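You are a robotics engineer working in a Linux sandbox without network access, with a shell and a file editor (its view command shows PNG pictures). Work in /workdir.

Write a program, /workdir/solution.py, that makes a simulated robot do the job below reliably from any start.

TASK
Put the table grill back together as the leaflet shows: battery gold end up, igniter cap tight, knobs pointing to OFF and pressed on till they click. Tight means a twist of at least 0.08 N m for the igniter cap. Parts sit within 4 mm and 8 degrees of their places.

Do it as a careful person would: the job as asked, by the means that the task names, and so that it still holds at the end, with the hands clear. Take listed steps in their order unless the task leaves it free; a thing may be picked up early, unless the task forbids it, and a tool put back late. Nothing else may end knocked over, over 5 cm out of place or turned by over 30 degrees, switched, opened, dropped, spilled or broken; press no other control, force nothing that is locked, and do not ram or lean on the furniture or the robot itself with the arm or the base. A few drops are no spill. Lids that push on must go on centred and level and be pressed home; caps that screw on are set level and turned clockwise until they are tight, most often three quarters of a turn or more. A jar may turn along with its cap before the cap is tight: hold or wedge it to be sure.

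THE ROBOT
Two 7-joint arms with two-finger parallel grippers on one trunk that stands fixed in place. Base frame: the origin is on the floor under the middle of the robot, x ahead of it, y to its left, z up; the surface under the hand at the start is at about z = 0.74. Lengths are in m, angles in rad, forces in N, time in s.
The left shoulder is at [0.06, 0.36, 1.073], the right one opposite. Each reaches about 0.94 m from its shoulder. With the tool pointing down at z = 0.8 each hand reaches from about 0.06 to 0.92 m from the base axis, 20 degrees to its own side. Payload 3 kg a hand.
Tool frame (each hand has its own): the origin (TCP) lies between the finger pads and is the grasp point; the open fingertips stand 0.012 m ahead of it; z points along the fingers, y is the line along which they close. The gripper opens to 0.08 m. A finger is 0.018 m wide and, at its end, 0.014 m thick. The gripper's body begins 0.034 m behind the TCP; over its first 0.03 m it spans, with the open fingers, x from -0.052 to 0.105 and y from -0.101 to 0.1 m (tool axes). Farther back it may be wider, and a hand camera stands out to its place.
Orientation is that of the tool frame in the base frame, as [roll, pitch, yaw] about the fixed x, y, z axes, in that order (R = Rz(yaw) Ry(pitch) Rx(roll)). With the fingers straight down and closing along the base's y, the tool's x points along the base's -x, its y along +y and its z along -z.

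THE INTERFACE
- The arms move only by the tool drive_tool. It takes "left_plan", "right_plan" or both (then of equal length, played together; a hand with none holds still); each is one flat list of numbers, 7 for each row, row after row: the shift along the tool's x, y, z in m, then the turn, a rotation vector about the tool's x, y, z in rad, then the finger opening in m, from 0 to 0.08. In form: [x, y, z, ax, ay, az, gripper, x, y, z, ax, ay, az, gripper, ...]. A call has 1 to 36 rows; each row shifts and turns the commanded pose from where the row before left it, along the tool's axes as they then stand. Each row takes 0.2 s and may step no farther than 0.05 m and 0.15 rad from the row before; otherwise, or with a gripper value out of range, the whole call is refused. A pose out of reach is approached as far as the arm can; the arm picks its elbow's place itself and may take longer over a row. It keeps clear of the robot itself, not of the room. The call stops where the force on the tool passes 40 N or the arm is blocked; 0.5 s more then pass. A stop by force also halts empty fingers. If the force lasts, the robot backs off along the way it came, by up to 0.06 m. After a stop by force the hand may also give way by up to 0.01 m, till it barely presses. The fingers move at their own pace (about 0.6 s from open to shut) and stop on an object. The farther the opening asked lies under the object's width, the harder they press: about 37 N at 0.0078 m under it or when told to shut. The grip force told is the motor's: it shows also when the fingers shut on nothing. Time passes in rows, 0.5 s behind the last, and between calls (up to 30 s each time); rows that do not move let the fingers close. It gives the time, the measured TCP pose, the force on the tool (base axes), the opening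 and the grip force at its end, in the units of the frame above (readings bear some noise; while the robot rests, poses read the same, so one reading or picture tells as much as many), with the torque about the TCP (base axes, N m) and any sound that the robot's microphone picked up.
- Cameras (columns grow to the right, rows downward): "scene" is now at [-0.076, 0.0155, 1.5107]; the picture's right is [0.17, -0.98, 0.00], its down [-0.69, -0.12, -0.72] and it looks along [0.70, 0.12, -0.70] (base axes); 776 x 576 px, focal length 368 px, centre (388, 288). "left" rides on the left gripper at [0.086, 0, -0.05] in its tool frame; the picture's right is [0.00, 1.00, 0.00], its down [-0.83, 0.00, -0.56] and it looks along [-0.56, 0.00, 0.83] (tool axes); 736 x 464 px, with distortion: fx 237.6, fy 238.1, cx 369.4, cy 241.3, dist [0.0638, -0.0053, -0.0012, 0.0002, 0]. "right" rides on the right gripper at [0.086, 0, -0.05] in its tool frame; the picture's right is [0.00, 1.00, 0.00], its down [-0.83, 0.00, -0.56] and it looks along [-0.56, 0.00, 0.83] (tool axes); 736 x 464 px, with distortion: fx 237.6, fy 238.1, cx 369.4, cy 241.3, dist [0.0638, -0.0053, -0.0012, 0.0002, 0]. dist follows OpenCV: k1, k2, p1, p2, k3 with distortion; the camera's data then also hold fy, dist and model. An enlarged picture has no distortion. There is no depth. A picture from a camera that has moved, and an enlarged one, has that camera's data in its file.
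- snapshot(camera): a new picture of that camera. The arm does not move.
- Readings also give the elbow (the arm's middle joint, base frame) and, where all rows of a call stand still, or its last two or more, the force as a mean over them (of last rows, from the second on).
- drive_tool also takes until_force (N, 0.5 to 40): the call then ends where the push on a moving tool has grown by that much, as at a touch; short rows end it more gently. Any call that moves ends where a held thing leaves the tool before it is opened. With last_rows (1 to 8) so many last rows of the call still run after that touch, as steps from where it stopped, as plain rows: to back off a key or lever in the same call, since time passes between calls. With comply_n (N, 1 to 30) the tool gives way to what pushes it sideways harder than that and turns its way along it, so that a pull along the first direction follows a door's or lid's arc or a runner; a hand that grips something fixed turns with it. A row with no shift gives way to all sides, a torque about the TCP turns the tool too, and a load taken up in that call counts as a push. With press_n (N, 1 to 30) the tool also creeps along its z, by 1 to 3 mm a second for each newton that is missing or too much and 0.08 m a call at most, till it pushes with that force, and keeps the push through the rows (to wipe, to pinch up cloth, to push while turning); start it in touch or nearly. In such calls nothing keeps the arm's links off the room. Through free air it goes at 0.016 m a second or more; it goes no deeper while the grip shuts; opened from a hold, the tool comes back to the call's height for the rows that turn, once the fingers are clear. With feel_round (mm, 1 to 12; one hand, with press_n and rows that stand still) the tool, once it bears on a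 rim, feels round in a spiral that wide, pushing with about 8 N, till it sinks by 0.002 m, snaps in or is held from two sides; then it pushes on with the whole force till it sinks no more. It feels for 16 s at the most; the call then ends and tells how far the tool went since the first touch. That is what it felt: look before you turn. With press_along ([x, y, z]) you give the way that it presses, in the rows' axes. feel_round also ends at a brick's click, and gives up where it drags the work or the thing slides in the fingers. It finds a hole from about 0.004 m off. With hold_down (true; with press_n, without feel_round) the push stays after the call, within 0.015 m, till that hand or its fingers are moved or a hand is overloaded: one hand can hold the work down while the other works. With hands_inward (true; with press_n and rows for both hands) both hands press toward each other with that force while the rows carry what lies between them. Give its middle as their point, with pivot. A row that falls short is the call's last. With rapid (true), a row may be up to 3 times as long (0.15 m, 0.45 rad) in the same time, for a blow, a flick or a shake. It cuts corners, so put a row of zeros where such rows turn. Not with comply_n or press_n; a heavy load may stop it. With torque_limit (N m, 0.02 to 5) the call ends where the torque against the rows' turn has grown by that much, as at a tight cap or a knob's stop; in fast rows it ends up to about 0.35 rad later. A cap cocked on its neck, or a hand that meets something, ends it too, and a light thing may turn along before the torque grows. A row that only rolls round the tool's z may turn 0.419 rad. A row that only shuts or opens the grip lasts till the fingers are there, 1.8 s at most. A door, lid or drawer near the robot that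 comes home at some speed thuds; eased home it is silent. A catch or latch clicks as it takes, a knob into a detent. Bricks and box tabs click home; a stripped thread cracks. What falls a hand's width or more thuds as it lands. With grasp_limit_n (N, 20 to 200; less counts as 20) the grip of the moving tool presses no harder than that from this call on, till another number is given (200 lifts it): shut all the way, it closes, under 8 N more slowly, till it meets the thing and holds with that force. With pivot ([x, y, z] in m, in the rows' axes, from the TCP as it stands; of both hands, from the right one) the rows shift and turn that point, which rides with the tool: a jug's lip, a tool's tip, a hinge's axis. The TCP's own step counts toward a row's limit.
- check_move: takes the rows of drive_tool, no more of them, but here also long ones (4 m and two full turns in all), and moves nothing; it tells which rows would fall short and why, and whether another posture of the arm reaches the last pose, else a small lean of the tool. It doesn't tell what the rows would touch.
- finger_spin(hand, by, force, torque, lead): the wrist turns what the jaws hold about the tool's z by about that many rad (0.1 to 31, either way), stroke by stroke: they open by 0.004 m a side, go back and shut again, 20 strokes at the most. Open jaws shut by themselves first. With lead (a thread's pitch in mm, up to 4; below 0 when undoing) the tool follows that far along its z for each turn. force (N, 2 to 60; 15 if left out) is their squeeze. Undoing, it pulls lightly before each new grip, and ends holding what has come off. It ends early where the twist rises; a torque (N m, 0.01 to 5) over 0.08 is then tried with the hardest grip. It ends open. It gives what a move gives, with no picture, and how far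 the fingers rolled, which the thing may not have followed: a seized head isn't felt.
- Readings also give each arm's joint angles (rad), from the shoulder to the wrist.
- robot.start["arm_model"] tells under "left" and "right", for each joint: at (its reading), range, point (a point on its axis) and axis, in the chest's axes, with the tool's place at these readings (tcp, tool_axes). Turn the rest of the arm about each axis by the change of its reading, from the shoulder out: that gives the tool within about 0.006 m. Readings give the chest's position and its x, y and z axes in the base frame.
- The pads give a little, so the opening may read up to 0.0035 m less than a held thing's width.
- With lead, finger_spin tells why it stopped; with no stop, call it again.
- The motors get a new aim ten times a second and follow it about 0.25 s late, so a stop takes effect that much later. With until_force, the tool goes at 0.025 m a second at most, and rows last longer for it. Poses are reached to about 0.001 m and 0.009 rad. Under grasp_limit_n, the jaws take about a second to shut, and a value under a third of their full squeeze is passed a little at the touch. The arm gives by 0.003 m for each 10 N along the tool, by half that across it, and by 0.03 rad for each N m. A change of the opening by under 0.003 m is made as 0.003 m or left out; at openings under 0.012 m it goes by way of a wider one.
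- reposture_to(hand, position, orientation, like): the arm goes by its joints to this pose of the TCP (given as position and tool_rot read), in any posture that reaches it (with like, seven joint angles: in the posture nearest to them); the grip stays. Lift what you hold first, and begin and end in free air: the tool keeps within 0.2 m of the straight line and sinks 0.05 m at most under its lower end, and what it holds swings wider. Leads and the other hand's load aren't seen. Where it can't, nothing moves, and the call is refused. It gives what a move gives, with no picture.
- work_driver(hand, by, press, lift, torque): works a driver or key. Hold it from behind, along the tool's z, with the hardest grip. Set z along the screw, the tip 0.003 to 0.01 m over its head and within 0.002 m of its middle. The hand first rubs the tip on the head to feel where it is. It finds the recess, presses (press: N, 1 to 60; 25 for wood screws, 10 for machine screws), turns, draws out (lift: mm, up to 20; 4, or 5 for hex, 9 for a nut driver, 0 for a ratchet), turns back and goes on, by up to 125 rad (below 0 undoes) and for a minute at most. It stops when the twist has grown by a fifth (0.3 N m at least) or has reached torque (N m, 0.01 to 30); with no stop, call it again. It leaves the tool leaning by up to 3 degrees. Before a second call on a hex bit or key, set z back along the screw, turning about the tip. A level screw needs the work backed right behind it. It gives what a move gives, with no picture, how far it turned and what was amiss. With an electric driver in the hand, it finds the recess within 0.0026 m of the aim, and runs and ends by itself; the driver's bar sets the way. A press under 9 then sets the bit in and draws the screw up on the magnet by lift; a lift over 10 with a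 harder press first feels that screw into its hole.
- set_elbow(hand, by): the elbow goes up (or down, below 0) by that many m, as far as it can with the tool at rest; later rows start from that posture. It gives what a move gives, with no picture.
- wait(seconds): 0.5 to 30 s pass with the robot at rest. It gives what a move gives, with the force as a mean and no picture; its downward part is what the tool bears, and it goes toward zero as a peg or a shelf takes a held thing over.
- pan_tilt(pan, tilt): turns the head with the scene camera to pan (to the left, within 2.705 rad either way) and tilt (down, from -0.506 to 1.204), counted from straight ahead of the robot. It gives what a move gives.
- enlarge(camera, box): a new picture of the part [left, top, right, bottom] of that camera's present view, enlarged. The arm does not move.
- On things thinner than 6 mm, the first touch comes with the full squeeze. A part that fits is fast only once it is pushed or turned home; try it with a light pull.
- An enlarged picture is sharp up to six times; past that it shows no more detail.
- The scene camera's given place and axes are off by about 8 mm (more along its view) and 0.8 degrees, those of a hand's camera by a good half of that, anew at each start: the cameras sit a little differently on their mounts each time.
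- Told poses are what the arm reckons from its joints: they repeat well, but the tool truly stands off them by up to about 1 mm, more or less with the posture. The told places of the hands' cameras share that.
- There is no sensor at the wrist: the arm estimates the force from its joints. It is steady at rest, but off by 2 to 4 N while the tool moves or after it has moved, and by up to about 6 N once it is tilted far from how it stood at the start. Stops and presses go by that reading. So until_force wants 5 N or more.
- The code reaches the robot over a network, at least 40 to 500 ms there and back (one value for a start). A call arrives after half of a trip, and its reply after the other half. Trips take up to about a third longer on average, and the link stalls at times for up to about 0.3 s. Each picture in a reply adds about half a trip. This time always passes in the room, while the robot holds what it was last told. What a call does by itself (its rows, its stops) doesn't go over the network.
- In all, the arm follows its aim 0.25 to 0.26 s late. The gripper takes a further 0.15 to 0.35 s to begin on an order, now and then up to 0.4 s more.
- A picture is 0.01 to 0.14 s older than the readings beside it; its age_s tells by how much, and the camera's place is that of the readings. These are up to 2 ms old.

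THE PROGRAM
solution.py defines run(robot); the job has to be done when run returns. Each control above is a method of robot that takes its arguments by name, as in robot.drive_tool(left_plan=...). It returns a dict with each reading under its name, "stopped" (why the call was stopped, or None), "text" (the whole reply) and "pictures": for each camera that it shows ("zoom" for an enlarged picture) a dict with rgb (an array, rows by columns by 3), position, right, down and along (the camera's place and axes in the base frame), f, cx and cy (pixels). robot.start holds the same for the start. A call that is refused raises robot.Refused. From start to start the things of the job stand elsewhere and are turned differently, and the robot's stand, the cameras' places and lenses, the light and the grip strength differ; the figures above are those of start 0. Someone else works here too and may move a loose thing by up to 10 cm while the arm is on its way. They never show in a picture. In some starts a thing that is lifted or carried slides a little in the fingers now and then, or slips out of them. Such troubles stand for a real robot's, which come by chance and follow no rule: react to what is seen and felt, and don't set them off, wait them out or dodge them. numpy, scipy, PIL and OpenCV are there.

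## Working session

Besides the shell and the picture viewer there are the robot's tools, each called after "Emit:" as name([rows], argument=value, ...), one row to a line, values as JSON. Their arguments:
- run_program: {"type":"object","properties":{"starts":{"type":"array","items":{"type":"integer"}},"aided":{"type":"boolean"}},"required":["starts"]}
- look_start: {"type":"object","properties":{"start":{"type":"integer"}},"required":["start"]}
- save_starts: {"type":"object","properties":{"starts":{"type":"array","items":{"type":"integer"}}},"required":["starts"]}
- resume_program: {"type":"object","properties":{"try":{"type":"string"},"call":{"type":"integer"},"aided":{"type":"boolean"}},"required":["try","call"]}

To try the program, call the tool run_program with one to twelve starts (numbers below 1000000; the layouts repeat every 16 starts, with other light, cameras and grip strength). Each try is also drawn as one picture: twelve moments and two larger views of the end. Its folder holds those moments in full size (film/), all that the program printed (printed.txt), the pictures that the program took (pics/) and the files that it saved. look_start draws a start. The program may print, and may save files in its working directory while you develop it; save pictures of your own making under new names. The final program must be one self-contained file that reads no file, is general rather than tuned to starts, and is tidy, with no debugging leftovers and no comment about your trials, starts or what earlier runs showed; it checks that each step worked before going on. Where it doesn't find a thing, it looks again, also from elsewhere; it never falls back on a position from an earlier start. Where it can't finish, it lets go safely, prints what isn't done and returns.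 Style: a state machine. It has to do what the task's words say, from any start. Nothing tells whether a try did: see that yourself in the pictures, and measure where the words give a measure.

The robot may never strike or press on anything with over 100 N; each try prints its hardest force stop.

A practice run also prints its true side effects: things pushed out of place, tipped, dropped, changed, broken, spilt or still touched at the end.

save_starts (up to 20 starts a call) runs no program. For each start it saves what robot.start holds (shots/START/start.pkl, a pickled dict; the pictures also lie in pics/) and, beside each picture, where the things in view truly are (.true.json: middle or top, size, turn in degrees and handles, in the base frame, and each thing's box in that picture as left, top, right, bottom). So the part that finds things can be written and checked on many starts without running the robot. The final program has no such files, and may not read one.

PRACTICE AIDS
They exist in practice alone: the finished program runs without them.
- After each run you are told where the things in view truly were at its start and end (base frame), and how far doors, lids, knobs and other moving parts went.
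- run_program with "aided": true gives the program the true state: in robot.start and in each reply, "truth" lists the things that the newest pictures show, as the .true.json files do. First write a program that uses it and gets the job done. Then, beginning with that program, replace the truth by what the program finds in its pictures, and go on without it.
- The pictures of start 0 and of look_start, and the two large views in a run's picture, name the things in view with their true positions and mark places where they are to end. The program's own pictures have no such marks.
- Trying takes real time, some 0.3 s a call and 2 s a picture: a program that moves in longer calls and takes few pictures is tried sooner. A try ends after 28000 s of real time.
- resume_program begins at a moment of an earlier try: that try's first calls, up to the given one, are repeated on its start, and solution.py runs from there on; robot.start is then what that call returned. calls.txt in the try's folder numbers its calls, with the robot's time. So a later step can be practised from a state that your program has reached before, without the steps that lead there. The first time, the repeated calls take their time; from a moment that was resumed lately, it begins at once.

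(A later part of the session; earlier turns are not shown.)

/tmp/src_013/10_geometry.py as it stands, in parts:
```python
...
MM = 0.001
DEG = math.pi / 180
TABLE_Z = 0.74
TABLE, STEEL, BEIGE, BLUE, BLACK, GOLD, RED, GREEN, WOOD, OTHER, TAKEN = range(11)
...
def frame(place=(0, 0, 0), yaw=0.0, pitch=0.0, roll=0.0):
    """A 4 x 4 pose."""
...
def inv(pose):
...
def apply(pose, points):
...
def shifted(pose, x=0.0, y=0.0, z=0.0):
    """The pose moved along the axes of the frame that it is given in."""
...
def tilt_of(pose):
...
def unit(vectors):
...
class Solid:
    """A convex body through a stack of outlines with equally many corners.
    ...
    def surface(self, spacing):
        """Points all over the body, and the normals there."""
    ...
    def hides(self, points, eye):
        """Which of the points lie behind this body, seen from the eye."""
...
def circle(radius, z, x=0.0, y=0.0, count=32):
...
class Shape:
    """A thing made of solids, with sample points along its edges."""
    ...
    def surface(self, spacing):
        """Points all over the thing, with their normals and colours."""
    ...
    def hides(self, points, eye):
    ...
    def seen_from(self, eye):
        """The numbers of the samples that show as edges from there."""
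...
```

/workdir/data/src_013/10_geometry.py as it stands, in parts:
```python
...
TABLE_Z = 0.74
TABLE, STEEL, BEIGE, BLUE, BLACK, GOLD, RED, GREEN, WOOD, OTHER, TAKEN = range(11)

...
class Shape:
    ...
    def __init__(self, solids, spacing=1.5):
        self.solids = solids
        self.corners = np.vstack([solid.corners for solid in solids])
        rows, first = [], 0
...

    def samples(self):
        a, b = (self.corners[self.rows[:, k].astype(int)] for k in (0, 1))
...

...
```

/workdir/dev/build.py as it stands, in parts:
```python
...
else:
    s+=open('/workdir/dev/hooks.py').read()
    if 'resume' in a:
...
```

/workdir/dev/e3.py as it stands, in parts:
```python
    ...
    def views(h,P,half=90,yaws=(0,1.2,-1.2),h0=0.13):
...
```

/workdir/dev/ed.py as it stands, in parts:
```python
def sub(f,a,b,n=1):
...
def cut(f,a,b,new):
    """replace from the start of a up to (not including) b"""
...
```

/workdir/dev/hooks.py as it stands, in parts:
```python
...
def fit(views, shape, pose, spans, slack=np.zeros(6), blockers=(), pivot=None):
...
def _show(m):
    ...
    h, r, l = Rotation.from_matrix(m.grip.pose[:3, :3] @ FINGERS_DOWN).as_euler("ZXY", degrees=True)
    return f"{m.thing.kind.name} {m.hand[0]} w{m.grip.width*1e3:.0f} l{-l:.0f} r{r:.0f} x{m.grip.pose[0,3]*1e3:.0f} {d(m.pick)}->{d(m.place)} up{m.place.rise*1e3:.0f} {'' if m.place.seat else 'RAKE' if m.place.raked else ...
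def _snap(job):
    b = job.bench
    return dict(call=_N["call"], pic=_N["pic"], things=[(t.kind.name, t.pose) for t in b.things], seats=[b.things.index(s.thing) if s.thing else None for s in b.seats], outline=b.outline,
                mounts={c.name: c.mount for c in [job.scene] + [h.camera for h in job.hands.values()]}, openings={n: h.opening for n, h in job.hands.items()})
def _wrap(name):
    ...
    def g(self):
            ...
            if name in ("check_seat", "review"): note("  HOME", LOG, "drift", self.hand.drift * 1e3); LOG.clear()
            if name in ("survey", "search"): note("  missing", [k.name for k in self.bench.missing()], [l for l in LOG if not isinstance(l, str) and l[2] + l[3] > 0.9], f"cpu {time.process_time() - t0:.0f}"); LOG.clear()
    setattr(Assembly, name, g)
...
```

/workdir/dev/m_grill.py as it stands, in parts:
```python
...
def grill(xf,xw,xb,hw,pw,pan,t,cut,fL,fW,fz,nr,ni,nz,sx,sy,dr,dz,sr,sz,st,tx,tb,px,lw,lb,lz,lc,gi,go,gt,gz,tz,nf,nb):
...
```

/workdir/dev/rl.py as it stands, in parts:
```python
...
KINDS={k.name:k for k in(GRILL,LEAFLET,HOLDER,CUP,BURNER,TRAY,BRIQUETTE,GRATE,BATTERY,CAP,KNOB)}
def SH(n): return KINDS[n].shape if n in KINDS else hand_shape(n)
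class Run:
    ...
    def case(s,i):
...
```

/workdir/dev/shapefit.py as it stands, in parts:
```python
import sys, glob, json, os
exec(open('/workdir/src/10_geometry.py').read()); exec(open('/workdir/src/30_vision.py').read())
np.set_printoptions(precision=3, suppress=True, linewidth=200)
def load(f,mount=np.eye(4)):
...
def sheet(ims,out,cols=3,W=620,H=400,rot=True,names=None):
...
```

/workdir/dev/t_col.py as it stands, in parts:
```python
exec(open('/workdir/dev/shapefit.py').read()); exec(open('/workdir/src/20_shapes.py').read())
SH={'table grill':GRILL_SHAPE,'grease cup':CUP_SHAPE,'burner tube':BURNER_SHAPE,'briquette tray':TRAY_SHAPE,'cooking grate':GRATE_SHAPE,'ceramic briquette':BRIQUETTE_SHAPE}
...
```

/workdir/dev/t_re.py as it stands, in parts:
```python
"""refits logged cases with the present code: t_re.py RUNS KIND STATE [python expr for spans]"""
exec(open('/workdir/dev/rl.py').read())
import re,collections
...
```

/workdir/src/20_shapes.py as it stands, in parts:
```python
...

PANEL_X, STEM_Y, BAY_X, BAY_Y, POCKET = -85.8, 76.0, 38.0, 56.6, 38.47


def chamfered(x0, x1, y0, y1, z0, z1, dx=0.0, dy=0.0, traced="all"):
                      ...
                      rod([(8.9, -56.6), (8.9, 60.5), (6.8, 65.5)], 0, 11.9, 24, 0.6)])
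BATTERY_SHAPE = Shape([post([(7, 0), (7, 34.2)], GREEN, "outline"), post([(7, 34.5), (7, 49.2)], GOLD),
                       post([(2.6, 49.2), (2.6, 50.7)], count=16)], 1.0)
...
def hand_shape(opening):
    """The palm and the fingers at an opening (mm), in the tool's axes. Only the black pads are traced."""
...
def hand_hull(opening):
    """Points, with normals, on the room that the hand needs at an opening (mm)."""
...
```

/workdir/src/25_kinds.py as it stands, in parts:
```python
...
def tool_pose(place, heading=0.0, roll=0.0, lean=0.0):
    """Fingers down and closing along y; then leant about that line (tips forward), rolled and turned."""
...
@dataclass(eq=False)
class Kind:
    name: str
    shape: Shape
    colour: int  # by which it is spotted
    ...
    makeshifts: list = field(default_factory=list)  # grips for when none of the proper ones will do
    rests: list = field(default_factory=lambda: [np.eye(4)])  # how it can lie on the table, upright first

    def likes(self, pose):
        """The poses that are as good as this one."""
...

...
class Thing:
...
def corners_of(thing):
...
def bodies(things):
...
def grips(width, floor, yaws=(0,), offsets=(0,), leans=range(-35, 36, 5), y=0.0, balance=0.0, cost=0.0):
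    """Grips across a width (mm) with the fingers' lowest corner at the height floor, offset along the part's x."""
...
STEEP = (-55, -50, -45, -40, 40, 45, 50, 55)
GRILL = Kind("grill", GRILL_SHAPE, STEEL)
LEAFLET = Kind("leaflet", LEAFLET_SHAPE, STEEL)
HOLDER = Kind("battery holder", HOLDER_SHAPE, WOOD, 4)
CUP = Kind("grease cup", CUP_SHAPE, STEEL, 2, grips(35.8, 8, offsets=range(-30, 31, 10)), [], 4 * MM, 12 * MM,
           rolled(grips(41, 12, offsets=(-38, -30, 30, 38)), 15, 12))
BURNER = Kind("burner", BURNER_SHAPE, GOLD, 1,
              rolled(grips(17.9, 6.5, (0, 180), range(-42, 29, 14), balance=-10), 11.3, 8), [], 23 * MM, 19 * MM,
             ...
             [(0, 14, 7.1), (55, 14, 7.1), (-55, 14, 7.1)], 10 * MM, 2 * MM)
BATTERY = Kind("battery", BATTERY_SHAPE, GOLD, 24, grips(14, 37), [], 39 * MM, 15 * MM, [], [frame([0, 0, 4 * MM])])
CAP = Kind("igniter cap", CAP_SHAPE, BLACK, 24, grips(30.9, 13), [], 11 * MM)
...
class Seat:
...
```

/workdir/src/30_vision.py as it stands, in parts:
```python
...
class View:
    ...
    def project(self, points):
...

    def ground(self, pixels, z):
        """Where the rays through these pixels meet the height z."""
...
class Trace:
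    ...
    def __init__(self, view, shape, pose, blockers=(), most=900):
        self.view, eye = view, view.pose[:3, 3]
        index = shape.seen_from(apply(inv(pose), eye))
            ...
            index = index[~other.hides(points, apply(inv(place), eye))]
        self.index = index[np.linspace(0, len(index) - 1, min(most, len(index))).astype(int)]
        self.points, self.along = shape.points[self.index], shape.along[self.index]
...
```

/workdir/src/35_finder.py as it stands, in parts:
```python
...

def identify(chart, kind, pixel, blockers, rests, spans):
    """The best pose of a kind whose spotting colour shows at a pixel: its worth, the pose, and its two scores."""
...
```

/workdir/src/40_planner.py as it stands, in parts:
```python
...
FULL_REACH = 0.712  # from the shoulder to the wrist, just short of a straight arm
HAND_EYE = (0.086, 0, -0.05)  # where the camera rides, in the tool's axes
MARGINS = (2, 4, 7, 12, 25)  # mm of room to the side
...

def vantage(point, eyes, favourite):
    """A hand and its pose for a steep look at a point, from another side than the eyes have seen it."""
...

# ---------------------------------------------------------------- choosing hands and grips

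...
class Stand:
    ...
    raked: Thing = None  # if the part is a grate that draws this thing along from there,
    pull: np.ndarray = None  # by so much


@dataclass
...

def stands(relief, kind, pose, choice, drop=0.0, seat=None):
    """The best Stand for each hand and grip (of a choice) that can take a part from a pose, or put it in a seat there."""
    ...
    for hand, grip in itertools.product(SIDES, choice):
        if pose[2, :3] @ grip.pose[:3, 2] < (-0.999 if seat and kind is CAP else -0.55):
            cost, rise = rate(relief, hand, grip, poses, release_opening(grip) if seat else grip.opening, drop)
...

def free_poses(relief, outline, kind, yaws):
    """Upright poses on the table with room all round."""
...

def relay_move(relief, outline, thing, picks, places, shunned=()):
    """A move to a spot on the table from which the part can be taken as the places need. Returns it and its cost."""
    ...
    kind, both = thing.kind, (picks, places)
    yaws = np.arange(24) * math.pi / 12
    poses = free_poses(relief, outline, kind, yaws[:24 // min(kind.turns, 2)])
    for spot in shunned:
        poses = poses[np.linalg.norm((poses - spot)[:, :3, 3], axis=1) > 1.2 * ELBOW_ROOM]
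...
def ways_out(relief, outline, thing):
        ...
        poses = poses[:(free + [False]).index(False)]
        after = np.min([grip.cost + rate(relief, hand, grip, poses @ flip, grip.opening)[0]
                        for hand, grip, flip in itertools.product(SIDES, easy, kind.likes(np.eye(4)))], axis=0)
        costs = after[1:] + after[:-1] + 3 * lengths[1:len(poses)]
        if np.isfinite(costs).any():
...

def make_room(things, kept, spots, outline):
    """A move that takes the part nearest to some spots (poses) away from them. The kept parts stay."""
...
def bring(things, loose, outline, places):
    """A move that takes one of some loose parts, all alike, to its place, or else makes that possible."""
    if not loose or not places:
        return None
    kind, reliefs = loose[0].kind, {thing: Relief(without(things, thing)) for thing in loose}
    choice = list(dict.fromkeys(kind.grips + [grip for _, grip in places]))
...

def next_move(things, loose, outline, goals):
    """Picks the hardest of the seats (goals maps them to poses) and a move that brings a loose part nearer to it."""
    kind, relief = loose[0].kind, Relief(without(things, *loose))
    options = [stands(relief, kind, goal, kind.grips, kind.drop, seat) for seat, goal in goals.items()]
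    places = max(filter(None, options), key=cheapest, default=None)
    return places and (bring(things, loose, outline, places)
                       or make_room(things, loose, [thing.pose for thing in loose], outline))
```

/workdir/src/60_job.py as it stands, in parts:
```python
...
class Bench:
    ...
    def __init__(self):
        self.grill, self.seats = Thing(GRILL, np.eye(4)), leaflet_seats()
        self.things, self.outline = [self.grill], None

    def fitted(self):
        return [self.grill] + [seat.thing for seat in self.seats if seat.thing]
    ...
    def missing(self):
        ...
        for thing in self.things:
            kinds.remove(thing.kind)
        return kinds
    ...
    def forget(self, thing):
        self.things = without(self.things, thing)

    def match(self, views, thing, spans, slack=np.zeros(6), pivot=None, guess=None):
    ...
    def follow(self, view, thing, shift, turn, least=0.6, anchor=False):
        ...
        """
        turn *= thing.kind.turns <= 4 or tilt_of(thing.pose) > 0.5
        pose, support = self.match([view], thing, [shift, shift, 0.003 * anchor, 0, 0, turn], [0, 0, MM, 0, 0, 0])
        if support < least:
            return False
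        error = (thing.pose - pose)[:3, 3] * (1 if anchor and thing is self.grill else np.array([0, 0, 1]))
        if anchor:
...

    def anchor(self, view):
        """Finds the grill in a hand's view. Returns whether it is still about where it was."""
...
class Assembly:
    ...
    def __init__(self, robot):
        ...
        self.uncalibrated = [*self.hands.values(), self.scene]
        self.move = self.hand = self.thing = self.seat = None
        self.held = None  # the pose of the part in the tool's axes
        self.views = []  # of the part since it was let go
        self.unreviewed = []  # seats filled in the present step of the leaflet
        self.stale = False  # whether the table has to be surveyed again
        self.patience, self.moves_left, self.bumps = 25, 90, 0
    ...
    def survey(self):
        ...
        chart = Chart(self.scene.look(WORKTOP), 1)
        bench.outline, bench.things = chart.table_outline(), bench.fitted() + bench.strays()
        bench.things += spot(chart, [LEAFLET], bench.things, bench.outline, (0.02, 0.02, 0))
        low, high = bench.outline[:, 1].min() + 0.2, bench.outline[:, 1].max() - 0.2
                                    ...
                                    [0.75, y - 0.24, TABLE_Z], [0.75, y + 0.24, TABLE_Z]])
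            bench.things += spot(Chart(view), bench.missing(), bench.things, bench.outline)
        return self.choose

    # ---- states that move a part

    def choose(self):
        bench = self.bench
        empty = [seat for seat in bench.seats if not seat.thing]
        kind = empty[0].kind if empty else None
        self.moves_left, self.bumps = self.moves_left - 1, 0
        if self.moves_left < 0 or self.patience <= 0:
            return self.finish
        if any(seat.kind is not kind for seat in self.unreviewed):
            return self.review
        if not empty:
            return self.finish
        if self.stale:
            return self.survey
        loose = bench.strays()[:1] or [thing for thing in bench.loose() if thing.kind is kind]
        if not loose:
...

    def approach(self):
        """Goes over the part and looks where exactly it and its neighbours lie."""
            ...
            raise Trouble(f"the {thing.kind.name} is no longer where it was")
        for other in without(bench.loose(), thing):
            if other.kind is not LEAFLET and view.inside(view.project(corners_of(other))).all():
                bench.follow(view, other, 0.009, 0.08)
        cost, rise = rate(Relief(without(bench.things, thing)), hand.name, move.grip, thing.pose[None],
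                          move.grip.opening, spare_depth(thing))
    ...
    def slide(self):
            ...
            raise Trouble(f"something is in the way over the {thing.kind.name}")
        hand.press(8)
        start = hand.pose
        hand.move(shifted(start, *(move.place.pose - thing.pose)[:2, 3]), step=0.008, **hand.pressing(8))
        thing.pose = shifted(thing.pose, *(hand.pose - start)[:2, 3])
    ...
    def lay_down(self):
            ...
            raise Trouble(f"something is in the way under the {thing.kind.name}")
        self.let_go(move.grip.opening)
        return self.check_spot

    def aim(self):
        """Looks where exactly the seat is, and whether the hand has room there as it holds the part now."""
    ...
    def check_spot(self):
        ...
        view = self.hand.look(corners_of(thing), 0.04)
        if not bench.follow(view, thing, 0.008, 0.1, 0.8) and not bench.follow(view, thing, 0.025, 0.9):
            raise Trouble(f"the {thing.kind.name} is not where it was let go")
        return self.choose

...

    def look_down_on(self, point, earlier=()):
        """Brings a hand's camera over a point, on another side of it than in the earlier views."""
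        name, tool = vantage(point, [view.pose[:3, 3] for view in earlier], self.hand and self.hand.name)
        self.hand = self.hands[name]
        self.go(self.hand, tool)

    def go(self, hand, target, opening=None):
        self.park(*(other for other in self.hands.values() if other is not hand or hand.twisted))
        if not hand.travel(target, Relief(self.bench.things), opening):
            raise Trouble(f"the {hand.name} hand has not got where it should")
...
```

View /workdir/pics/t.png

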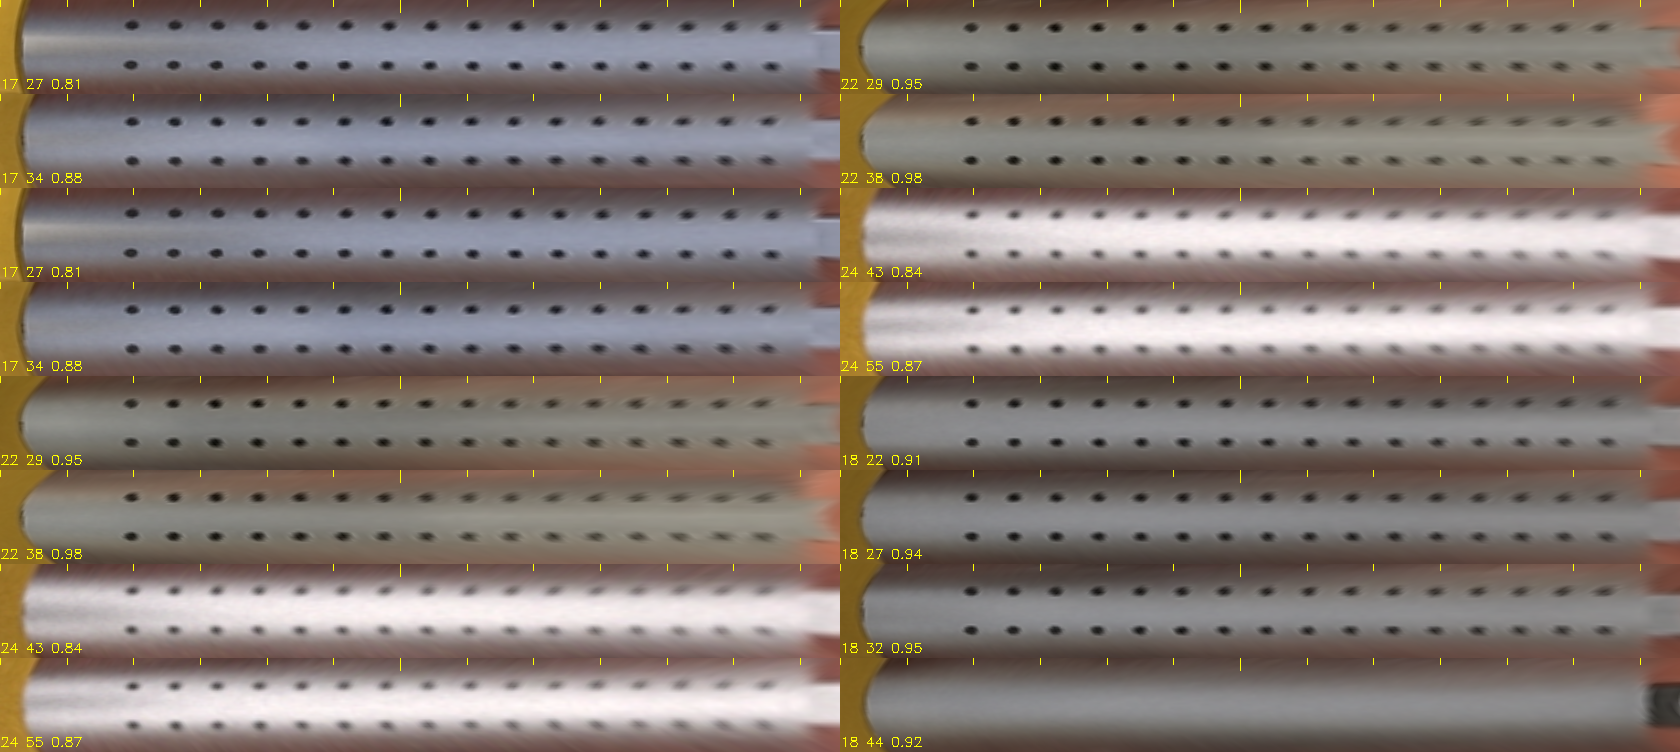

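```bash
cd /workdir && cp -r src /tmp/src_015 && python3 - <<'E'
exec(open('dev/ed.py').read())
f='src/10_geometry.py'
sub(f,"WOOD, OTHER, TAKEN = range(11)","WOOD = range(9)")
sub(f,"        self.solids = solids\n","        self.solids, self.spacing = solids, spacing\n")
sub(f,"    def samples(self):",'''    def moved(self, pose):
        return Shape([Solid(apply(pose, solid.corners).reshape(solid.levels, -1, 3) / MM,
                            solid.colour, solid.traced, solid.weight) for solid in self.solids], self.spacing)

    def samples(self):''')
f='src/20_shapes.py'
sub(f,"BATTERY_SHAPE = Shape(","BURNER_HOLES = np.array([[x, y, 19.6] for x in np.linspace(-40.2, 55.2, 16) for y in (4.45, -4.45)]) * MM\nBATTERY_SHAPE = Shape(")
f='src/25_kinds.py'
sub(f,'''class Kind:
    name: str''','''class Kind:
    """A sort of thing, lying a certain way up."""
    name: str''')
cut(f,"    rests: list","    def likes",'''    then: "Kind" = None  # if the part has tumbled: how it lies after the next turn toward upright,
    tipping: np.ndarray = None  # the pose, in the axes of that, in which it is let go,
    rest: np.ndarray = field(default_factory=frame)  # and the part's own axes

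    @property
    def part(self):
        return self.then.part if self.then else self

''')
cut(f,"STEEP = ","GRILL = Kind",'''def tumbled(then, up, short, turns, proper, makeshifts=()):
    """The kind of a part that lies with its direction up on top.

    A turn that raises the side +x makes it lie as then; it falls the last degrees (short) by itself.
    """
    up, next_up = unit(np.array(up, float)), then.rest[2, :3]
    across, rest = unit(np.cross(up, next_up)), np.eye(4)
    rest[:3, :3] = np.cross(across, up), across, up
    corners = apply(rest, then.part.shape.corners)
    rest[:3, 3] = -corners.min(0) - np.ptp(corners, axis=0) * [0.5, 0.5, 0]
    shape, tipping = then.part.shape.moved(rest), then.rest @ inv(rest) @ frame(pitch=short * DEG)
    tipping[2, 3] -= apply(tipping, shape.corners)[:, 2].min()
    return Kind(then.name, shape, then.colour, turns, proper, makeshifts=makeshifts, then=then, tipping=tipping,
                rest=rest)


def turning_grips(width, floor, *offsets, y=0.0):
    return grips(width, floor, (0, 180), offsets, range(-55, 56, 5), y, offsets[0])


''')
sub(f,", 39 * MM, 15 * MM, [], [frame([0, 0, 4 * MM])])",", 39 * MM, 15 * MM)")
sub(f,'''< -0.2]

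''','''< -0.2]
BURNER_ON_END = tumbled(BURNER, (1, 0, 0), 0, 1, turning_grips(17.9, 116, 4.5))
BRIQUETTE_ON_SIDE = tumbled(BRIQUETTE, (1, 0, 0), 15, 1, turning_grips(40.9, 11, 5), grips(23.5, 10, (90, 270)))
CAP_ON_SIDE = tumbled(CAP, (1, 0, 0), 10, 1, turning_grips(30.9, 4, 3), grips(32, 4, (90, 270)))
TUMBLED = [
    BURNER_ON_END, BRIQUETTE_ON_SIDE, CAP_ON_SIDE,
    *(tumbled(BURNER_ON_END, up, 0, 1, turning_grips(17.9, 2, 25, 45, y=1.6 * -up[1]),
              grips(17.9, 3, (0, 180), (-40, -10), y=1.6 * -up[1])) for up in ((0, 1, 0), (0, -1, 0), (0, 0, -1))),
    tumbled(BRIQUETTE, (0, 1, 0), 15, 1, turning_grips(33.1, 14, 5), grips(23.5, 14, (90, 270))),
    tumbled(BRIQUETTE_ON_SIDE, (0, 0, -1), 5, 2, turning_grips(40.9, 5, 7), grips(33.1, 7, (90,))),
    tumbled(CAP_ON_SIDE, (0, 0, -1), 10, 24, turning_grips(30.9, 10, 1)),
    tumbled(BATTERY, (1, 0, 0), 0, 1, turning_grips(14, 1.5, 14), grips(50.7, 2, (90, 270))),
    *(tumbled(KNOB, (0, side * 0.785, -0.62), 33, 1, turning_grips(34, 3, 0)) for side in (1, -1))]

''')

f='src/30_vision.py'
sub(f,'''    def ground(self, pixels, z):''','''    def shows(self, points, blockers):
        """Which of the points are in the picture, and not behind the hand or other bodies."""
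        shown = self.inside(self.project(points), 4)
        for shape, pose in [*blockers, *self.blockers]:
            shown[shown] = ~shape.hides(apply(inv(pose), points[shown]), apply(inv(pose), self.pose[:3, 3]))
        return shown

    def ground(self, pixels, z):''')
cut(f,"        self.view, eye = view,","        self.index = index[np.lin",'''        self.view, index = view, shape.seen_from(apply(inv(pose), view.pose[:3, 3]))
        index = index[view.shows(apply(pose, shape.points[index]), blockers)]
''')
open(f,'a').write('''

def hole_vote(view, kind, pose, blockers):
    """A burner's outline hardly tells which way up it lies. From -1 to 1: do its holes show where they should?"""
    if kind.part is not BURNER or not view.hand:
        return 0.0
    pose = pose @ kind.rest
    rays = unit(apply(inv(pose), view.pose[:3, 3]) - BURNER_HOLES)
    holes = apply(pose, BURNER_HOLES[(rays[:, 1:] * unit(BURNER_HOLES[:, 1:] - [0, 11.9 * MM])).sum(1) > 0.4])
    holes = holes[view.shows(holes, blockers)]
    if not len(holes):
        return 0.0
    spots = holes[:, None] + np.array([-3.2, 3.2, -1, 0, 1])[:, None] * MM * pose[:3, 0]
    tones = cv2.remap(view.tone[..., 1], np.float32(view.project(spots)), None, cv2.INTER_LINEAR)
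    return np.sign(tones[:, :2].min(1) - tones[:, 2:].min(1) - 0.05).sum() / (len(holes) + 8)
''')

f='src/35_finder.py'
cut(f,"def identify(","LOG=[]",'''def identify(chart, kind, pixel, blockers, spans):
    """The best pose of a kind whose spotting colour shows at a pixel: its worth, the pose, and its edges' support."""
    points, _, colours = kind.shape.surface(6 * MM)
    mark = points[colours == kind.colour]
    reach = 0.3 * np.ptp(mark, axis=0).max() + 5 * MM
    pitch = min(0.35, 14 * MM / np.ptp(points, axis=0).max()) if kind.shape.high[2] < 0.08 else 0.2
    sweep, trials = 2 * math.pi / kind.turns, []
    for yaw in np.linspace(0, sweep, math.ceil(sweep / pitch), endpoint=False):
        pose = frame([0, 0, TABLE_Z + HOLDER_FLOOR * (kind is BATTERY)], yaw)
        anchor = apply(pose, mark.mean(0))
        trials.append(chart.match(kind.shape, shifted(pose, *chart.ground(pixel, anchor[2])[0] - anchor), reach))
    trials.sort(key=lambda trial: -trial[1])
    if trials[0][1] < 0.3:
        return 0.0, None, 0.0

    def refined(pose, wide):
        pose, support = fit([chart.view], kind.shape, pose, [*wide * np.array(spans), 0, 0, pitch * (kind.turns <= 4)],
                            blockers=blockers)
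        looks = chart.match(kind.shape, pose, 0)[1] + 0.4 * hole_vote(chart.view, kind, pose, blockers)
        return 0.7 * looks + support, pose, support

    results = [refined(pose, 1) for pose, score in trials[:4] if score > trials[0][1] - 0.12]
    best = max(results, key=lambda result: result[0])[1]
    results += [refined(best @ frame(yaw=yaw), 2) for yaw in ((0, math.pi) if kind.turns == 1 else (0,))]
    return max(results, key=lambda result: result[0])


def spot(chart, wanted, known, outline, spans=(0.006, 0.006, 0)):
    """Finds things of the wanted kinds (a list with repeats) among the unexplained pixels of a chart.

    Only a hand's camera is near enough to make out parts that have tumbled.
    """
    found, wanted, view = [], list(wanted), chart.view
    chart.confine(outline)
    for shape, pose in bodies(known) + view.blockers:
        chart.cover(shape, pose)
    scale = view.scale(view.ground(view.size / 2, TABLE_Z)[0]) * chart.zoom
    for colour in (BLUE, GOLD, WOOD, BEIGE, BLACK, STEEL):
        untried = np.ones_like(chart.open)
        for _ in range(len(wanted) + 6):
            kinds = [kind for kind in dict.fromkeys(wanted) if kind.colour == colour]
            if not kinds:
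                break
            size = min(min((kind.shape.high - kind.shape.low)[:2]) for kind in kinds) * scale
            density = cv2.GaussianBlur(chart.odds[colour] * chart.open, (0, 0), 0.3 * size) * untried
            _, peak, _, pixel = cv2.minMaxLoc(density)
            if peak < 0.2:
                break
            kinds += [kind for kind in TUMBLED if view.hand and kind.part in kinds]
            results = {kind: identify(chart, kind, pixel, bodies(known + found), spans) for kind in kinds}
            kind = max(kinds, key=lambda kind: results[kind][0] - 0.05 * bool(kind.then))
            worth, pose, support = results[kind]
            LOG.append((NAME(kind), round(peak, 2), round(worth, 2), round(support, 2), pose is not None and pose[:2, 3].round(3).tolist(), *([" ".join(f"{NAME(k)[-2:]}:{r[0]:.2f}/{r[2]:.2f}" for k, r in results.items())] if view.hand else [])))  #DEV
            if worth < 1.02 or support < 0.6:
                cv2.circle(untried, pixel, round(0.6 * size), 0, -1)
                continue
            chart.cover(kind.shape, pose)
            if view.inside(view.project(apply(pose, kind.shape.points))).mean() > 0.9:
                found.append(Thing(kind, pose))
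                found[-1].log = LOG[-1] if view.hand else LOG.pop()  #DEV
                wanted.remove(kind.part)
    return found
def NAME(k): return k.name + ("" if not k.then else " " + "-+"[int(k.rest[2, :3].sum() > 0)] + "xyz"[np.abs(k.rest[2, :3]).argmax()])  #DEV
ALL = [GRILL, LEAFLET, HOLDER, CUP, BURNER, TRAY, BRIQUETTE, GRATE, BATTERY, CAP, KNOB] + TUMBLED  #DEV
''')
sub('src/20_shapes.py',"56.6, 38.47\n","56.6, 38.47\nHOLDER_FLOOR = 4 * MM\n")
f='dev/hooks.py'
cut(f,"_SH = ","def _sn","_SH = {id(k.shape): NAME(k) for k in ALL}\n_K = {NAME(k): k for k in ALL}\n")
sub(f,"[(t.kind.name, t.pose) for","[(NAME(t.kind), t.pose) for")
sub(f,"{m.thing.kind.name} {m.hand[0]}","{NAME(m.thing.kind)} {m.hand[0]}")
sub(f,"'RAKE' if m.place.raked else","'RAKE' if m.place.raked else 'TURN' if m.place.turned else")
sub(f,"l[2] + l[3] > 0.9","l[2] > 0.8")
cut('dev/rl.py',"KINDS=","def SH","KINDS={NAME(k):k for k in ALL}\n")
E
cat > /tmp/a.py <<'E'
exec(open('/workdir/dev/rl.py').read())
for k in TUMBLED:
    ok=[]
    for g in k.grips[::2]:
        P=hand_hull(round(g.opening/MM))[0]; T=k.tipping@g.pose
        a,b=apply(g.pose,P)[:,2].min(),apply(T,P)[:,2].min()
        if T[2,2]<-.55 and a>0 and b>0: ok.append(f"{'d' if g.pose[2,0]<0 else 'u'}{math.acos(-g.pose[2,2])/DEG:.0f}({b*1e3:.0f})")
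    print(NAME(k),(k.shape.high*1e3).round(1),' '.join(ok), (apply(k.rest,[0,0,.0119])*1e3).round(1) if k.part in(BURNER,KNOB) else '')
# hole votes
import re
V=[]
for d in sorted(glob.glob('runs/01[2-5]_*')):
    R=Run(d[5:]); L=open(R.d+'/log.txt').read().split('\n')
    for i,l in enumerate(L):
        if l.startswith(('APPROACH','CHECK_SPOT')):
            f=[x for x in L[i:i+14] if ' fit' in x][:1]
            if f and ' burner ' in f[0]:
                n=int(re.search(r'fit(\d+)',f[0])[1]); v,sh,F,bl=R.case(n); v=v[0]; v.hand=1
                V.append((round(hole_vote(v,BURNER,F['pose'],bl),2),round(F['support'],2),d[5:],n))
V.sort(); print(len(V),[tuple(map(str,v)) for v in V[:8]],np.median([v[0] for v in V]))
E
python3 /tmp/a.py
```

```text
burner +x [ 10.4   9.7 156.7] d40(2) d45(2) d50(2) d55(2) [ 1.5  0.  78.3]
briquette +x [11.8 20.4 33. ] u55(10) u50(10) u45(10) u40(6) d20(4) d25(9) d30(9) d35(9) 
igniter cap +x [16.  15.4 30.9] u50(9) u45(6) d25(3) d30(9) d35(9) 
burner +y [78.3 10.4 19.4] u50(79) u45(70) u40(61) u35(53) u50(99) u45(90) u40(81) u35(73) [-0.  -1.5  9.7]
burner -y [78.3 10.4 19.4] u50(79) u45(70) u40(61) u35(53) u50(99) u45(90) u40(81) u35(73) [-0.   1.5  9.7]
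burner -z [78.3  9.7 20.8] u50(79) u45(70) u40(61) u35(53) u50(99) u45(90) u40(81) u35(73) [-0.   0.   8.9]
briquette +y [11.8 16.5 40.8] u55(11) u50(11) u45(10) u40(7) d20(4) d25(10) d30(10) d35(10) d40(10) 
briquette -z [16.5 20.4 23.7] u50(9) d30(6) d35(12) 
igniter cap -z [15.4 15.4 32. ] u55(7) u50(7) u45(3) d25(1) d30(6) d35(6) 
battery +x [25.3  7.  14. ] u50(15) u45(6) 
knob +y [17.3 17.  33.9]  [ 2.5  0.  13.2]
knob -y [17.3 17.  33.9]  [ 2.5  0.  13.2]
56 [('-0.8', '0.92', '014_start18', '44'), ('0.72', '0.98', '014_start22', '38'), ('0.75', '0.85', '014_start29', '56'), ('0.76', '0.95', '013_start6', '28'), ('0.79', '0.85', '014_start29', '43'), ('0.79', '0.95', '014_start22', '29'), ('0.8', '0.74', '014_start31', '26'), ('0.8', '0.77', '013_start12', '17')] 0.8
```

```bash
cd /workdir && python3 - <<'E'
exec(open('dev/ed.py').read())
sub('src/25_kinds.py',"33, 1, turning_grips(34, 3, 0))","43, 1, turning_grips(34, 7, 2))")
f='src/40_planner.py'
cut(f,"def vantage(","# ---------------------------------------------------------------- choosing",'''def vantage(relief, point, eyes, favourite):
    """A hand and its pose for a steep look at a point, from another side than the eyes have seen it; or None."""
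    height, options = max(point[2] + 0.1, TABLE_Z + 0.17), []
    for heading, lean, slant, more in itertools.product(np.arange(24) * 15 * DEG, (0, 0.2, 0.4), (0.2, 0.4), (0, 0.05)):
        tool = tool_pose([0, 0, height + more], heading, lean=lean)
        eye, ahead = apply(tool, HAND_EYE), np.array([math.cos(heading), math.sin(heading), 0])
        tool = shifted(tool, *(point - eye - ahead * (eye - point)[2] * math.tan(lean + slant))[:2])
        cost = 2 * lean + slant + 20 * more + sum(3 * max(unit((point - old)[:2]) @ ahead[:2], 0) for old in eyes)
        options += [(cost + reach_cost(hand, tool[None])[0] + (hand != favourite), hand, tool) for hand in SIDES]
    for cost, hand, tool in sorted(options, key=lambda option: option[0]):
        if np.isfinite(cost) and relief.hand_rise(hand, tool[None], 0.04)[0, -1] < -0.02:
            return hand, tool
    return None


''')
sub(f,"    pull: np.ndarray = None  # by so much\n","    pull: np.ndarray = None  # by so much\n    turned: Thing = None  # what a tumbled part becomes when it is let go there\n")
sub(f,'''def stands(relief, kind''','''def easiest(relief, choice, poses):
    """For each of the poses, the least cost of taking a part from there by a choice of grips."""
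    return np.min([grip.cost + rate(relief, hand, grip, poses, grip.opening)[0]
                   for hand, grip in itertools.product(SIDES, choice)], axis=0)


def stands(relief, kind''')
sub(f,"else -0.55):","else -STEEPEST):")
sub(f,"HAND_EYE = ","STEEPEST = 0.55  # the cosine of the most that the fingers lean\nHAND_EYE = ")
cut(f,"        after = np.min([grip.cost","        costs = after[1:]","        after = np.min([easiest(relief, easy, poses @ flip) for flip in kind.likes(np.eye(4))], axis=0)\n")
cut(f,"def free_poses(","def relay_move",'''def free_poses(relief, outline, kind, border=0.02):
    """Poses on the table with room all round, and not too near its edge."""
    yaws = np.arange(24 // min(kind.turns, 2)) * math.pi / 12
    low, high = np.maximum(outline.min(0), Relief.CORNER), np.minimum(outline.max(0), [0.95, 1.0])
    places = [place for place in itertools.product(*map(np.arange, low, high, (0.015, 0.02)))
              if within(outline, place) > border + 0.5 * kind.shape.high[:2].max()]
    poses = np.tile([frame([0, 0, TABLE_Z], yaw) for yaw in yaws], (len(places), 1, 1))
    poses[:, :2, 3] = np.repeat(places, len(yaws), axis=0)
    return poses[relief.rise(sole(kind, 20 * MM), poses)[:, 3] < 0]


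''')
cut(f,"    yaws = np.arange(24) * math.pi / 12","    for spot in shunned","    poses = free_poses(relief, outline, kind)\n")
sub(f,'''def make_room(''','''def tipping_grips(kind):
    """The grips by which a tumbled part can be turned, on a bare table."""
    return [grip for grip in kind.grips
            if all(tool[2, 2] < -STEEPEST and apply(tool, hand_hull(round(grip.opening / MM))[0])[:, 2].min() > 0
                   for tool in (grip.pose, kind.tipping @ grip.pose))]


def turning_stands(relief, outline, thing):
    """For each hand and grip, the best spot to set a tumbled part down, turned onto its next side."""
    kind, found = thing.kind, {}
    spots = np.random.default_rng(0).permutation(free_poses(relief, outline, kind.then, 0.07))[:600]
    onward = tipping_grips(kind.then) if kind.then.then else sorted(kind.then.grips, key=lambda grip: grip.cost)[:4]
    after = easiest(relief, onward, spots) + np.linalg.norm((spots - thing.pose)[:, :3, 3], axis=1)
    for hand, grip in itertools.product(SIDES, tipping_grips(kind)):
        costs = after + rate(relief, hand, grip, spots @ kind.tipping, grip.opening)[0]
        if np.isfinite(costs).any():
            spot = spots[costs.argmin()]
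            found[hand, grip] = Stand(costs.min(), spot @ kind.tipping, turned=Thing(kind.then, spot))
    return found


def make_room(''')
sub(f,'''    if not loose or not places:
        return None
    kind, reliefs''','''    if not loose or not places:
        return None
    kind, reliefs''')
cut(f,"def next_move(",None,'''def next_move(things, loose, outline, goals):
    """A move that brings a loose part nearer to the hardest of the seats (goals maps them to poses), or rights it."""
    kind, relief = loose[0].kind, Relief(without(things, *loose))
    options = [stands(relief, kind, goal, kind.grips, kind.drop, seat) for seat, goal in goals.items()]
    places = (turning_stands(relief, outline, *loose) if kind.then else
              max(filter(None, options), key=cheapest, default=None))
    return places and (bring(things, loose, outline, places)
                       or make_room(things, loose, [thing.pose for thing in loose], outline))
''')

f='src/60_job.py'
sub(f,"        self.things, self.outline = [self.grill], None\n","        self.things, self.outline = [self.grill], None\n        self.lost = []  # things that were not where they should have been\n")
sub(f,"kinds.remove(thing.kind)","kinds.remove(thing.kind.part)")
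sub(f,'''        self.things = without(self.things, thing)
''','''        self.things, self.lost = without(self.things, thing), [thing] + self.lost

    def haunts(self):
        """Where to look for the missing parts: where such parts were lost, then all over the table."""
        last = [thing.pose[:2, 3] for thing in self.lost if thing.kind.part in self.missing()][:2]
        grid = [place for place in itertools.product((0.6, 0.77, 0.94), np.arange(-0.7, 1, 0.18))
                if within(self.outline, place) > -0.02 and math.dist(place, self.grill.pose[:2, 3]) > 0.08]
        grid.sort(key=lambda place: math.dist(place, last[0]) if last else 0)
        return [np.array([*place, TABLE_Z]) for place in last + grid]

    def candidates(self, kind):
        """Groups of loose things of which one has to be moved next, the most pressing group first."""
        parts = [thing for thing in self.loose() if thing.kind.part is kind]
        tumbled_ones = [[thing] for lying in TUMBLED for thing in parts if thing.kind is lying]
        return list(filter(None, [self.strays()[:1]] if self.strays() else
                           [[thing for thing in parts if thing.kind is kind], *tumbled_ones]))
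''')
sub(f,"        turn *= thing.kind.turns <= 4 or tilt_of(thing.pose) > 0.5\n","        turn *= thing.kind.turns <= 4\n")
sub(f,"        if support < least:\n            return False\n        error","        if support < least or hole_vote(view, thing.kind, pose, bodies(without(self.things, thing))) < -0.6:\n            return False\n        error")
sub(f,'''    def anchor(self, view):''','''    def refresh(self, view, things):
        """Corrects the poses of those of the things that a close view shows."""
        for thing in things:
            if thing.kind is not LEAFLET and view.inside(view.project(corners_of(thing))).all():
                self.follow(view, thing, 0.009, 0.08)

    def anchor(self, view):''')
sub(f,"        self.stale = False  # whether","        self.haunts = []  # where a search has still to look\n        self.stale = False  # whether")
sub(f,"        bench.outline, bench.things = chart.table_outline(), bench.fitted() + bench.strays()\n","        bench.outline = chart.table_outline()\n        bench.things = bench.fitted() + [thing for thing in bench.loose() if thing.kind.then or not on_table(thing)]\n")
sub(f,'''bench.missing(), bench.things, bench.outline)
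        return self.choose
''','''bench.missing(), bench.things, bench.outline)
        self.haunts = bench.haunts()
        return self.search

    def search(self):
        """Looks from close by for parts that are still missing, whichever way up they lie."""
        bench, wanted = self.bench, [kind for kind in self.bench.missing() if kind.grips]
        if not wanted or not self.haunts:
            self.patience -= 4 * bool(wanted)
            return self.choose
        point = self.haunts.pop(0)
        if self.look_down_on(point):
            view = self.hand.look([point], 0.13)
            bench.refresh(view, bench.loose())
            bench.things += spot(Chart(view), wanted, bench.things, bench.outline)
        return self.search
''')
cut(f,"        loose = bench.strays()[:1] or","    def approach(",'''        if not bench.candidates(kind):
            raise Trouble(f"no {kind.name} is in sight")
        for loose in bench.candidates(kind):
            goals = {seat: bench.goal(seat) for seat in empty if seat.kind is loose[0].kind}
            if move := next_move(bench.things, loose, bench.outline, goals):
                self.move, self.hand, self.thing, self.seat = move, self.hands[move.hand], move.thing, move.place.seat
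                self.thing.pose = move.pick.pose
                return self.approach
        raise Trouble(f"there is no way to move a {kind.name}")

''')
cut(f,"        for other in without(bench.loose(), thing):","        cost, rise = rate(Relief","        bench.refresh(view, without(bench.loose(), thing))\n")
sub(f,"        hand.press(8)\n        start = hand.pose\n","        hand.sink(thing.pose @ move.grip.pose, 3 * MM, -2 * MM)\n        hand.press(8)\n        start = hand.pose\n")
sub(f,'''        self.let_go(move.grip.opening)
        return self.check_spot''','''        self.let_go(move.grip.opening)
        if move.place.turned:
            thing.kind, thing.pose = move.place.turned.kind, move.place.turned.pose
        return self.check_spot''')
sub(f,'''0.025, 0.9):
            raise''','''0.025, 0.9):
            bench.forget(thing)
            raise''')
cut(f,"    def look_down_on(","    def go(",'''    def look_down_on(self, point, earlier=()):
        """Brings a hand's camera over a point, on another side than in the earlier views. Returns whether it can."""
        found = vantage(Relief(self.bench.things), point, [view.pose[:3, 3] for view in earlier], self.hand.name)
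        if found:
            self.hand = self.hands[found[0]]
            self.go(self.hand, found[1])
        return bool(found)

''')
sub(f,"        self.move = self.hand = self.thing = self.seat = None\n","        self.hand = self.hands[\"left\"]  # the one at work\n        self.move = self.thing = self.seat = None\n")
E
cat > dev/t_tum.py <<'E'
"""spot on the chaos close-ups"""
exec(open('/workdir/dev/rl.py').read())
import re
ims=[];names=[]
for r in sys.argv[1:]:
    R=Run(r); L=open(R.d+'/log.txt').read(); st=R.states[-1]; calls=pickle.load(open(R.d+'/dev.pkl','rb'))['calls']
    for m in re.finditer(r'c(\d+) t\d+ (\w) [^\n]*\n[^\n]*\nDROPPED (.*) pic (\d+)',L):
        h={'l':'left','r':'right'}[m[2]]; k=KINDS[m[3]]; v=R.view(int(m[4]),st['mounts'][h]); v.hand=h
        c=[c for c in calls if c[0]==int(m[1])][0][2]; v.blockers=[(hand_shape(round(c[h+'_gripper_width']/MM)),frame(c[h+'_position'],*c[h+'_tool_rot'][::-1]))]
        mid=v.ground(v.size/2,.75)[0]
        things=[Thing(KINDS[n],p) for n,p in st['things']]
        known=[t for t in things if t.kind is not k]
        LOG.clear(); t0=time.time(); found=spot(Chart(v),[k]*(4 if k is BRIQUETTE else 2 if k in(BURNER,KNOB) else 1),known,st['outline'])
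        print(r[-2:],m[4],f'{time.time()-t0:.0f}s',*[f'\n    {l[0]} {l[5]}' for l in LOG if l[2]>.8 and (k is not BRIQUETTE or l[0]!='briquette' or l[3]<.7)])
        im=np.ascontiguousarray(v.rgb[...,::-1])
        for t in found:
            for p in v.project(apply(t.pose,Trace(v,t.kind.shape,t.pose).points)): cv2.circle(im,tuple(np.int32(p+.5)),1,(0,255,255) if t.kind.then else (0,255,0),-1)
        if not found or any(t.kind.then for t in found): ims.append(im[::-1,::-1]); names.append(f'{r[-2:]}:{m[4]} '+','.join(NAME(t.kind)[-2:] for t in found))
sheet(ims,'/workdir/pics/t.png',4,440,277,rot=False,names=names)
E
python3 dev/t_tum.py 015_start34 015_start36 015_start37 015_start39
```

```text
34 19 13s 
    knob ob:1.44/0.98 +y:0.83/0.45 -y:0.83/0.48 
    knob ob:1.35/0.86 +y:0.89/0.53 -y:0.88/0.53 
    knob ob:0.94/0.56 +y:0.88/0.50 -y:0.85/0.47 
    knob ob:0.91/0.53 +y:0.85/0.47 -y:0.85/0.47 
    knob ob:0.94/0.56 +y:0.87/0.50 -y:0.86/0.47 
    knob ob:0.93/0.56 +y:0.84/0.47 -y:0.87/0.49
34 21 0s 
    battery +x ry:0.00/0.00 +x:1.24/0.72
34 23 13s 
    briquette +x te:0.89/0.41 +x:1.38/0.79 +y:0.99/0.55 -z:0.87/0.39
34 25 19s 
    briquette te:1.14/0.67 +x:0.80/0.40 +y:0.84/0.51 -z:1.12/0.64 
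    briquette +x te:0.69/0.38 +x:1.23/0.82 +y:1.13/0.72 -z:0.68/0.39
34 27 1s 
    igniter cap +x ap:0.76/0.33 +x:1.31/0.86 -z:0.89/0.47
34 29 10s 
    burner er:1.55/0.75 +x:0.00/0.00 +y:1.21/0.65 -y:0.98/0.62 -z:1.23/0.66 
    burner -z er:1.07/0.73 +x:0.00/0.00 +y:1.04/0.66 -y:1.25/0.71 -z:1.41/0.83
34 31 9s 
    burner -z er:1.01/0.72 +x:0.00/0.00 +y:1.03/0.69 -y:1.10/0.60 -z:1.43/0.88 
    burner -y er:1.09/0.74 +x:0.00/0.00 +y:1.14/0.63 -y:1.42/0.71 -z:1.29/0.73
34 33 19s 
    briquette te:1.25/0.69 +x:1.00/0.47 +y:0.72/0.34 -z:0.97/0.50 
    briquette +x te:0.62/0.27 +x:1.06/0.65 +y:0.91/0.58 -z:0.66/0.33 
    briquette +x te:0.96/0.55 +x:1.05/0.61 +y:1.01/0.58 -z:0.96/0.50
34 35 1s 
    grease cup up:1.46/0.90
36 19 14s
36 21 3s 
    knob ob:1.49/0.92 +y:1.06/0.59 -y:1.06/0.59 
    knob ob:1.48/0.98 +y:0.84/0.46 -y:0.84/0.46
36 23 13s 
    briquette -z te:1.07/0.53 +x:0.78/0.39 +y:0.76/0.35 -z:1.17/0.65
36 25 47s 
    burner er:1.47/0.74 +x:0.00/0.00 +y:0.94/0.61 -y:1.17/0.64 -z:1.16/0.62 
    burner -z er:0.85/0.52 +x:0.00/0.00 +y:0.86/0.51 -y:1.09/0.53 -z:1.11/0.56 
    burner -z er:0.84/0.51 +x:0.00/0.00 +y:0.84/0.49 -y:1.07/0.52 -z:1.13/0.59 
    burner -y er:0.85/0.55 +x:0.00/0.00 +y:0.84/0.49 -y:1.07/0.52 -z:1.05/0.50 
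    burner -y er:0.84/0.52 +x:0.00/0.00 +y:0.84/0.49 -y:1.08/0.53 -z:1.06/0.51 
    burner -y er:0.84/0.54 +x:0.00/0.00 +y:0.84/0.50 -y:1.07/0.52 -z:1.04/0.49 
    burner -z er:0.84/0.53 +x:0.61/0.43 +y:0.85/0.50 -y:1.07/0.52 -z:1.12/0.59 
    burner -y er:0.83/0.51 +x:0.00/0.00 +y:0.85/0.52 -y:1.07/0.51 -z:1.04/0.49
36 29 14s 
    briquette -z te:1.11/0.55 +x:0.74/0.37 +y:0.74/0.30 -z:1.23/0.68 
    briquette +x te:1.14/0.71 +x:1.24/0.82 +y:1.08/0.70 -z:0.99/0.60
36 31 1s 
    grease cup up:1.33/0.84
36 33 1s
37 18 11s
37 20 1s 
    igniter cap -z ap:0.99/0.67 +x:1.00/0.62 -z:1.09/0.70
37 22 15s 
    briquette -z te:1.14/0.55 +x:0.94/0.51 +y:0.86/0.36 -z:1.27/0.68
37 24 10s 
    burner -z er:0.94/0.64 +x:0.00/0.00 +y:0.97/0.65 -y:1.13/0.63 -z:1.33/0.78 
    burner er:1.52/0.80 +x:0.00/0.00 +y:0.95/0.61 -y:1.21/0.67 -z:1.25/0.72
37 27 0s
37 29 13s
37 31 2s 
    knob ob:1.50/0.96 +y:1.00/0.59 -y:1.05/0.61
37 33 1s 
    grease cup up:1.51/0.93
39 18 2s 
    knob ob:1.39/0.84 +y:1.03/0.56 -y:1.01/0.54
39 20 12s 
    burner +y er:0.97/0.64 +x:0.00/0.00 +y:1.29/0.72 -y:0.95/0.62 -z:1.15/0.60 
    burner er:1.69/0.90 +x:0.00/0.00 +y:0.89/0.52 -y:1.17/0.62 -z:1.29/0.73
39 22 16s 
    briquette te:1.28/0.69 +x:0.82/0.44 +y:0.82/0.44 -z:1.10/0.53
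39 24 5s 
    burner -z er:0.87/0.55 +x:0.00/0.00 +y:1.08/0.53 -y:0.94/0.61 -z:1.16/0.63
39 26 17s 
    briquette +x te:1.16/0.78 +x:1.37/0.93 +y:1.18/0.82 -z:0.92/0.54
39 28 9s
39 30 0s 
    battery +x ry:0.00/0.00 +x:1.32/0.78
```

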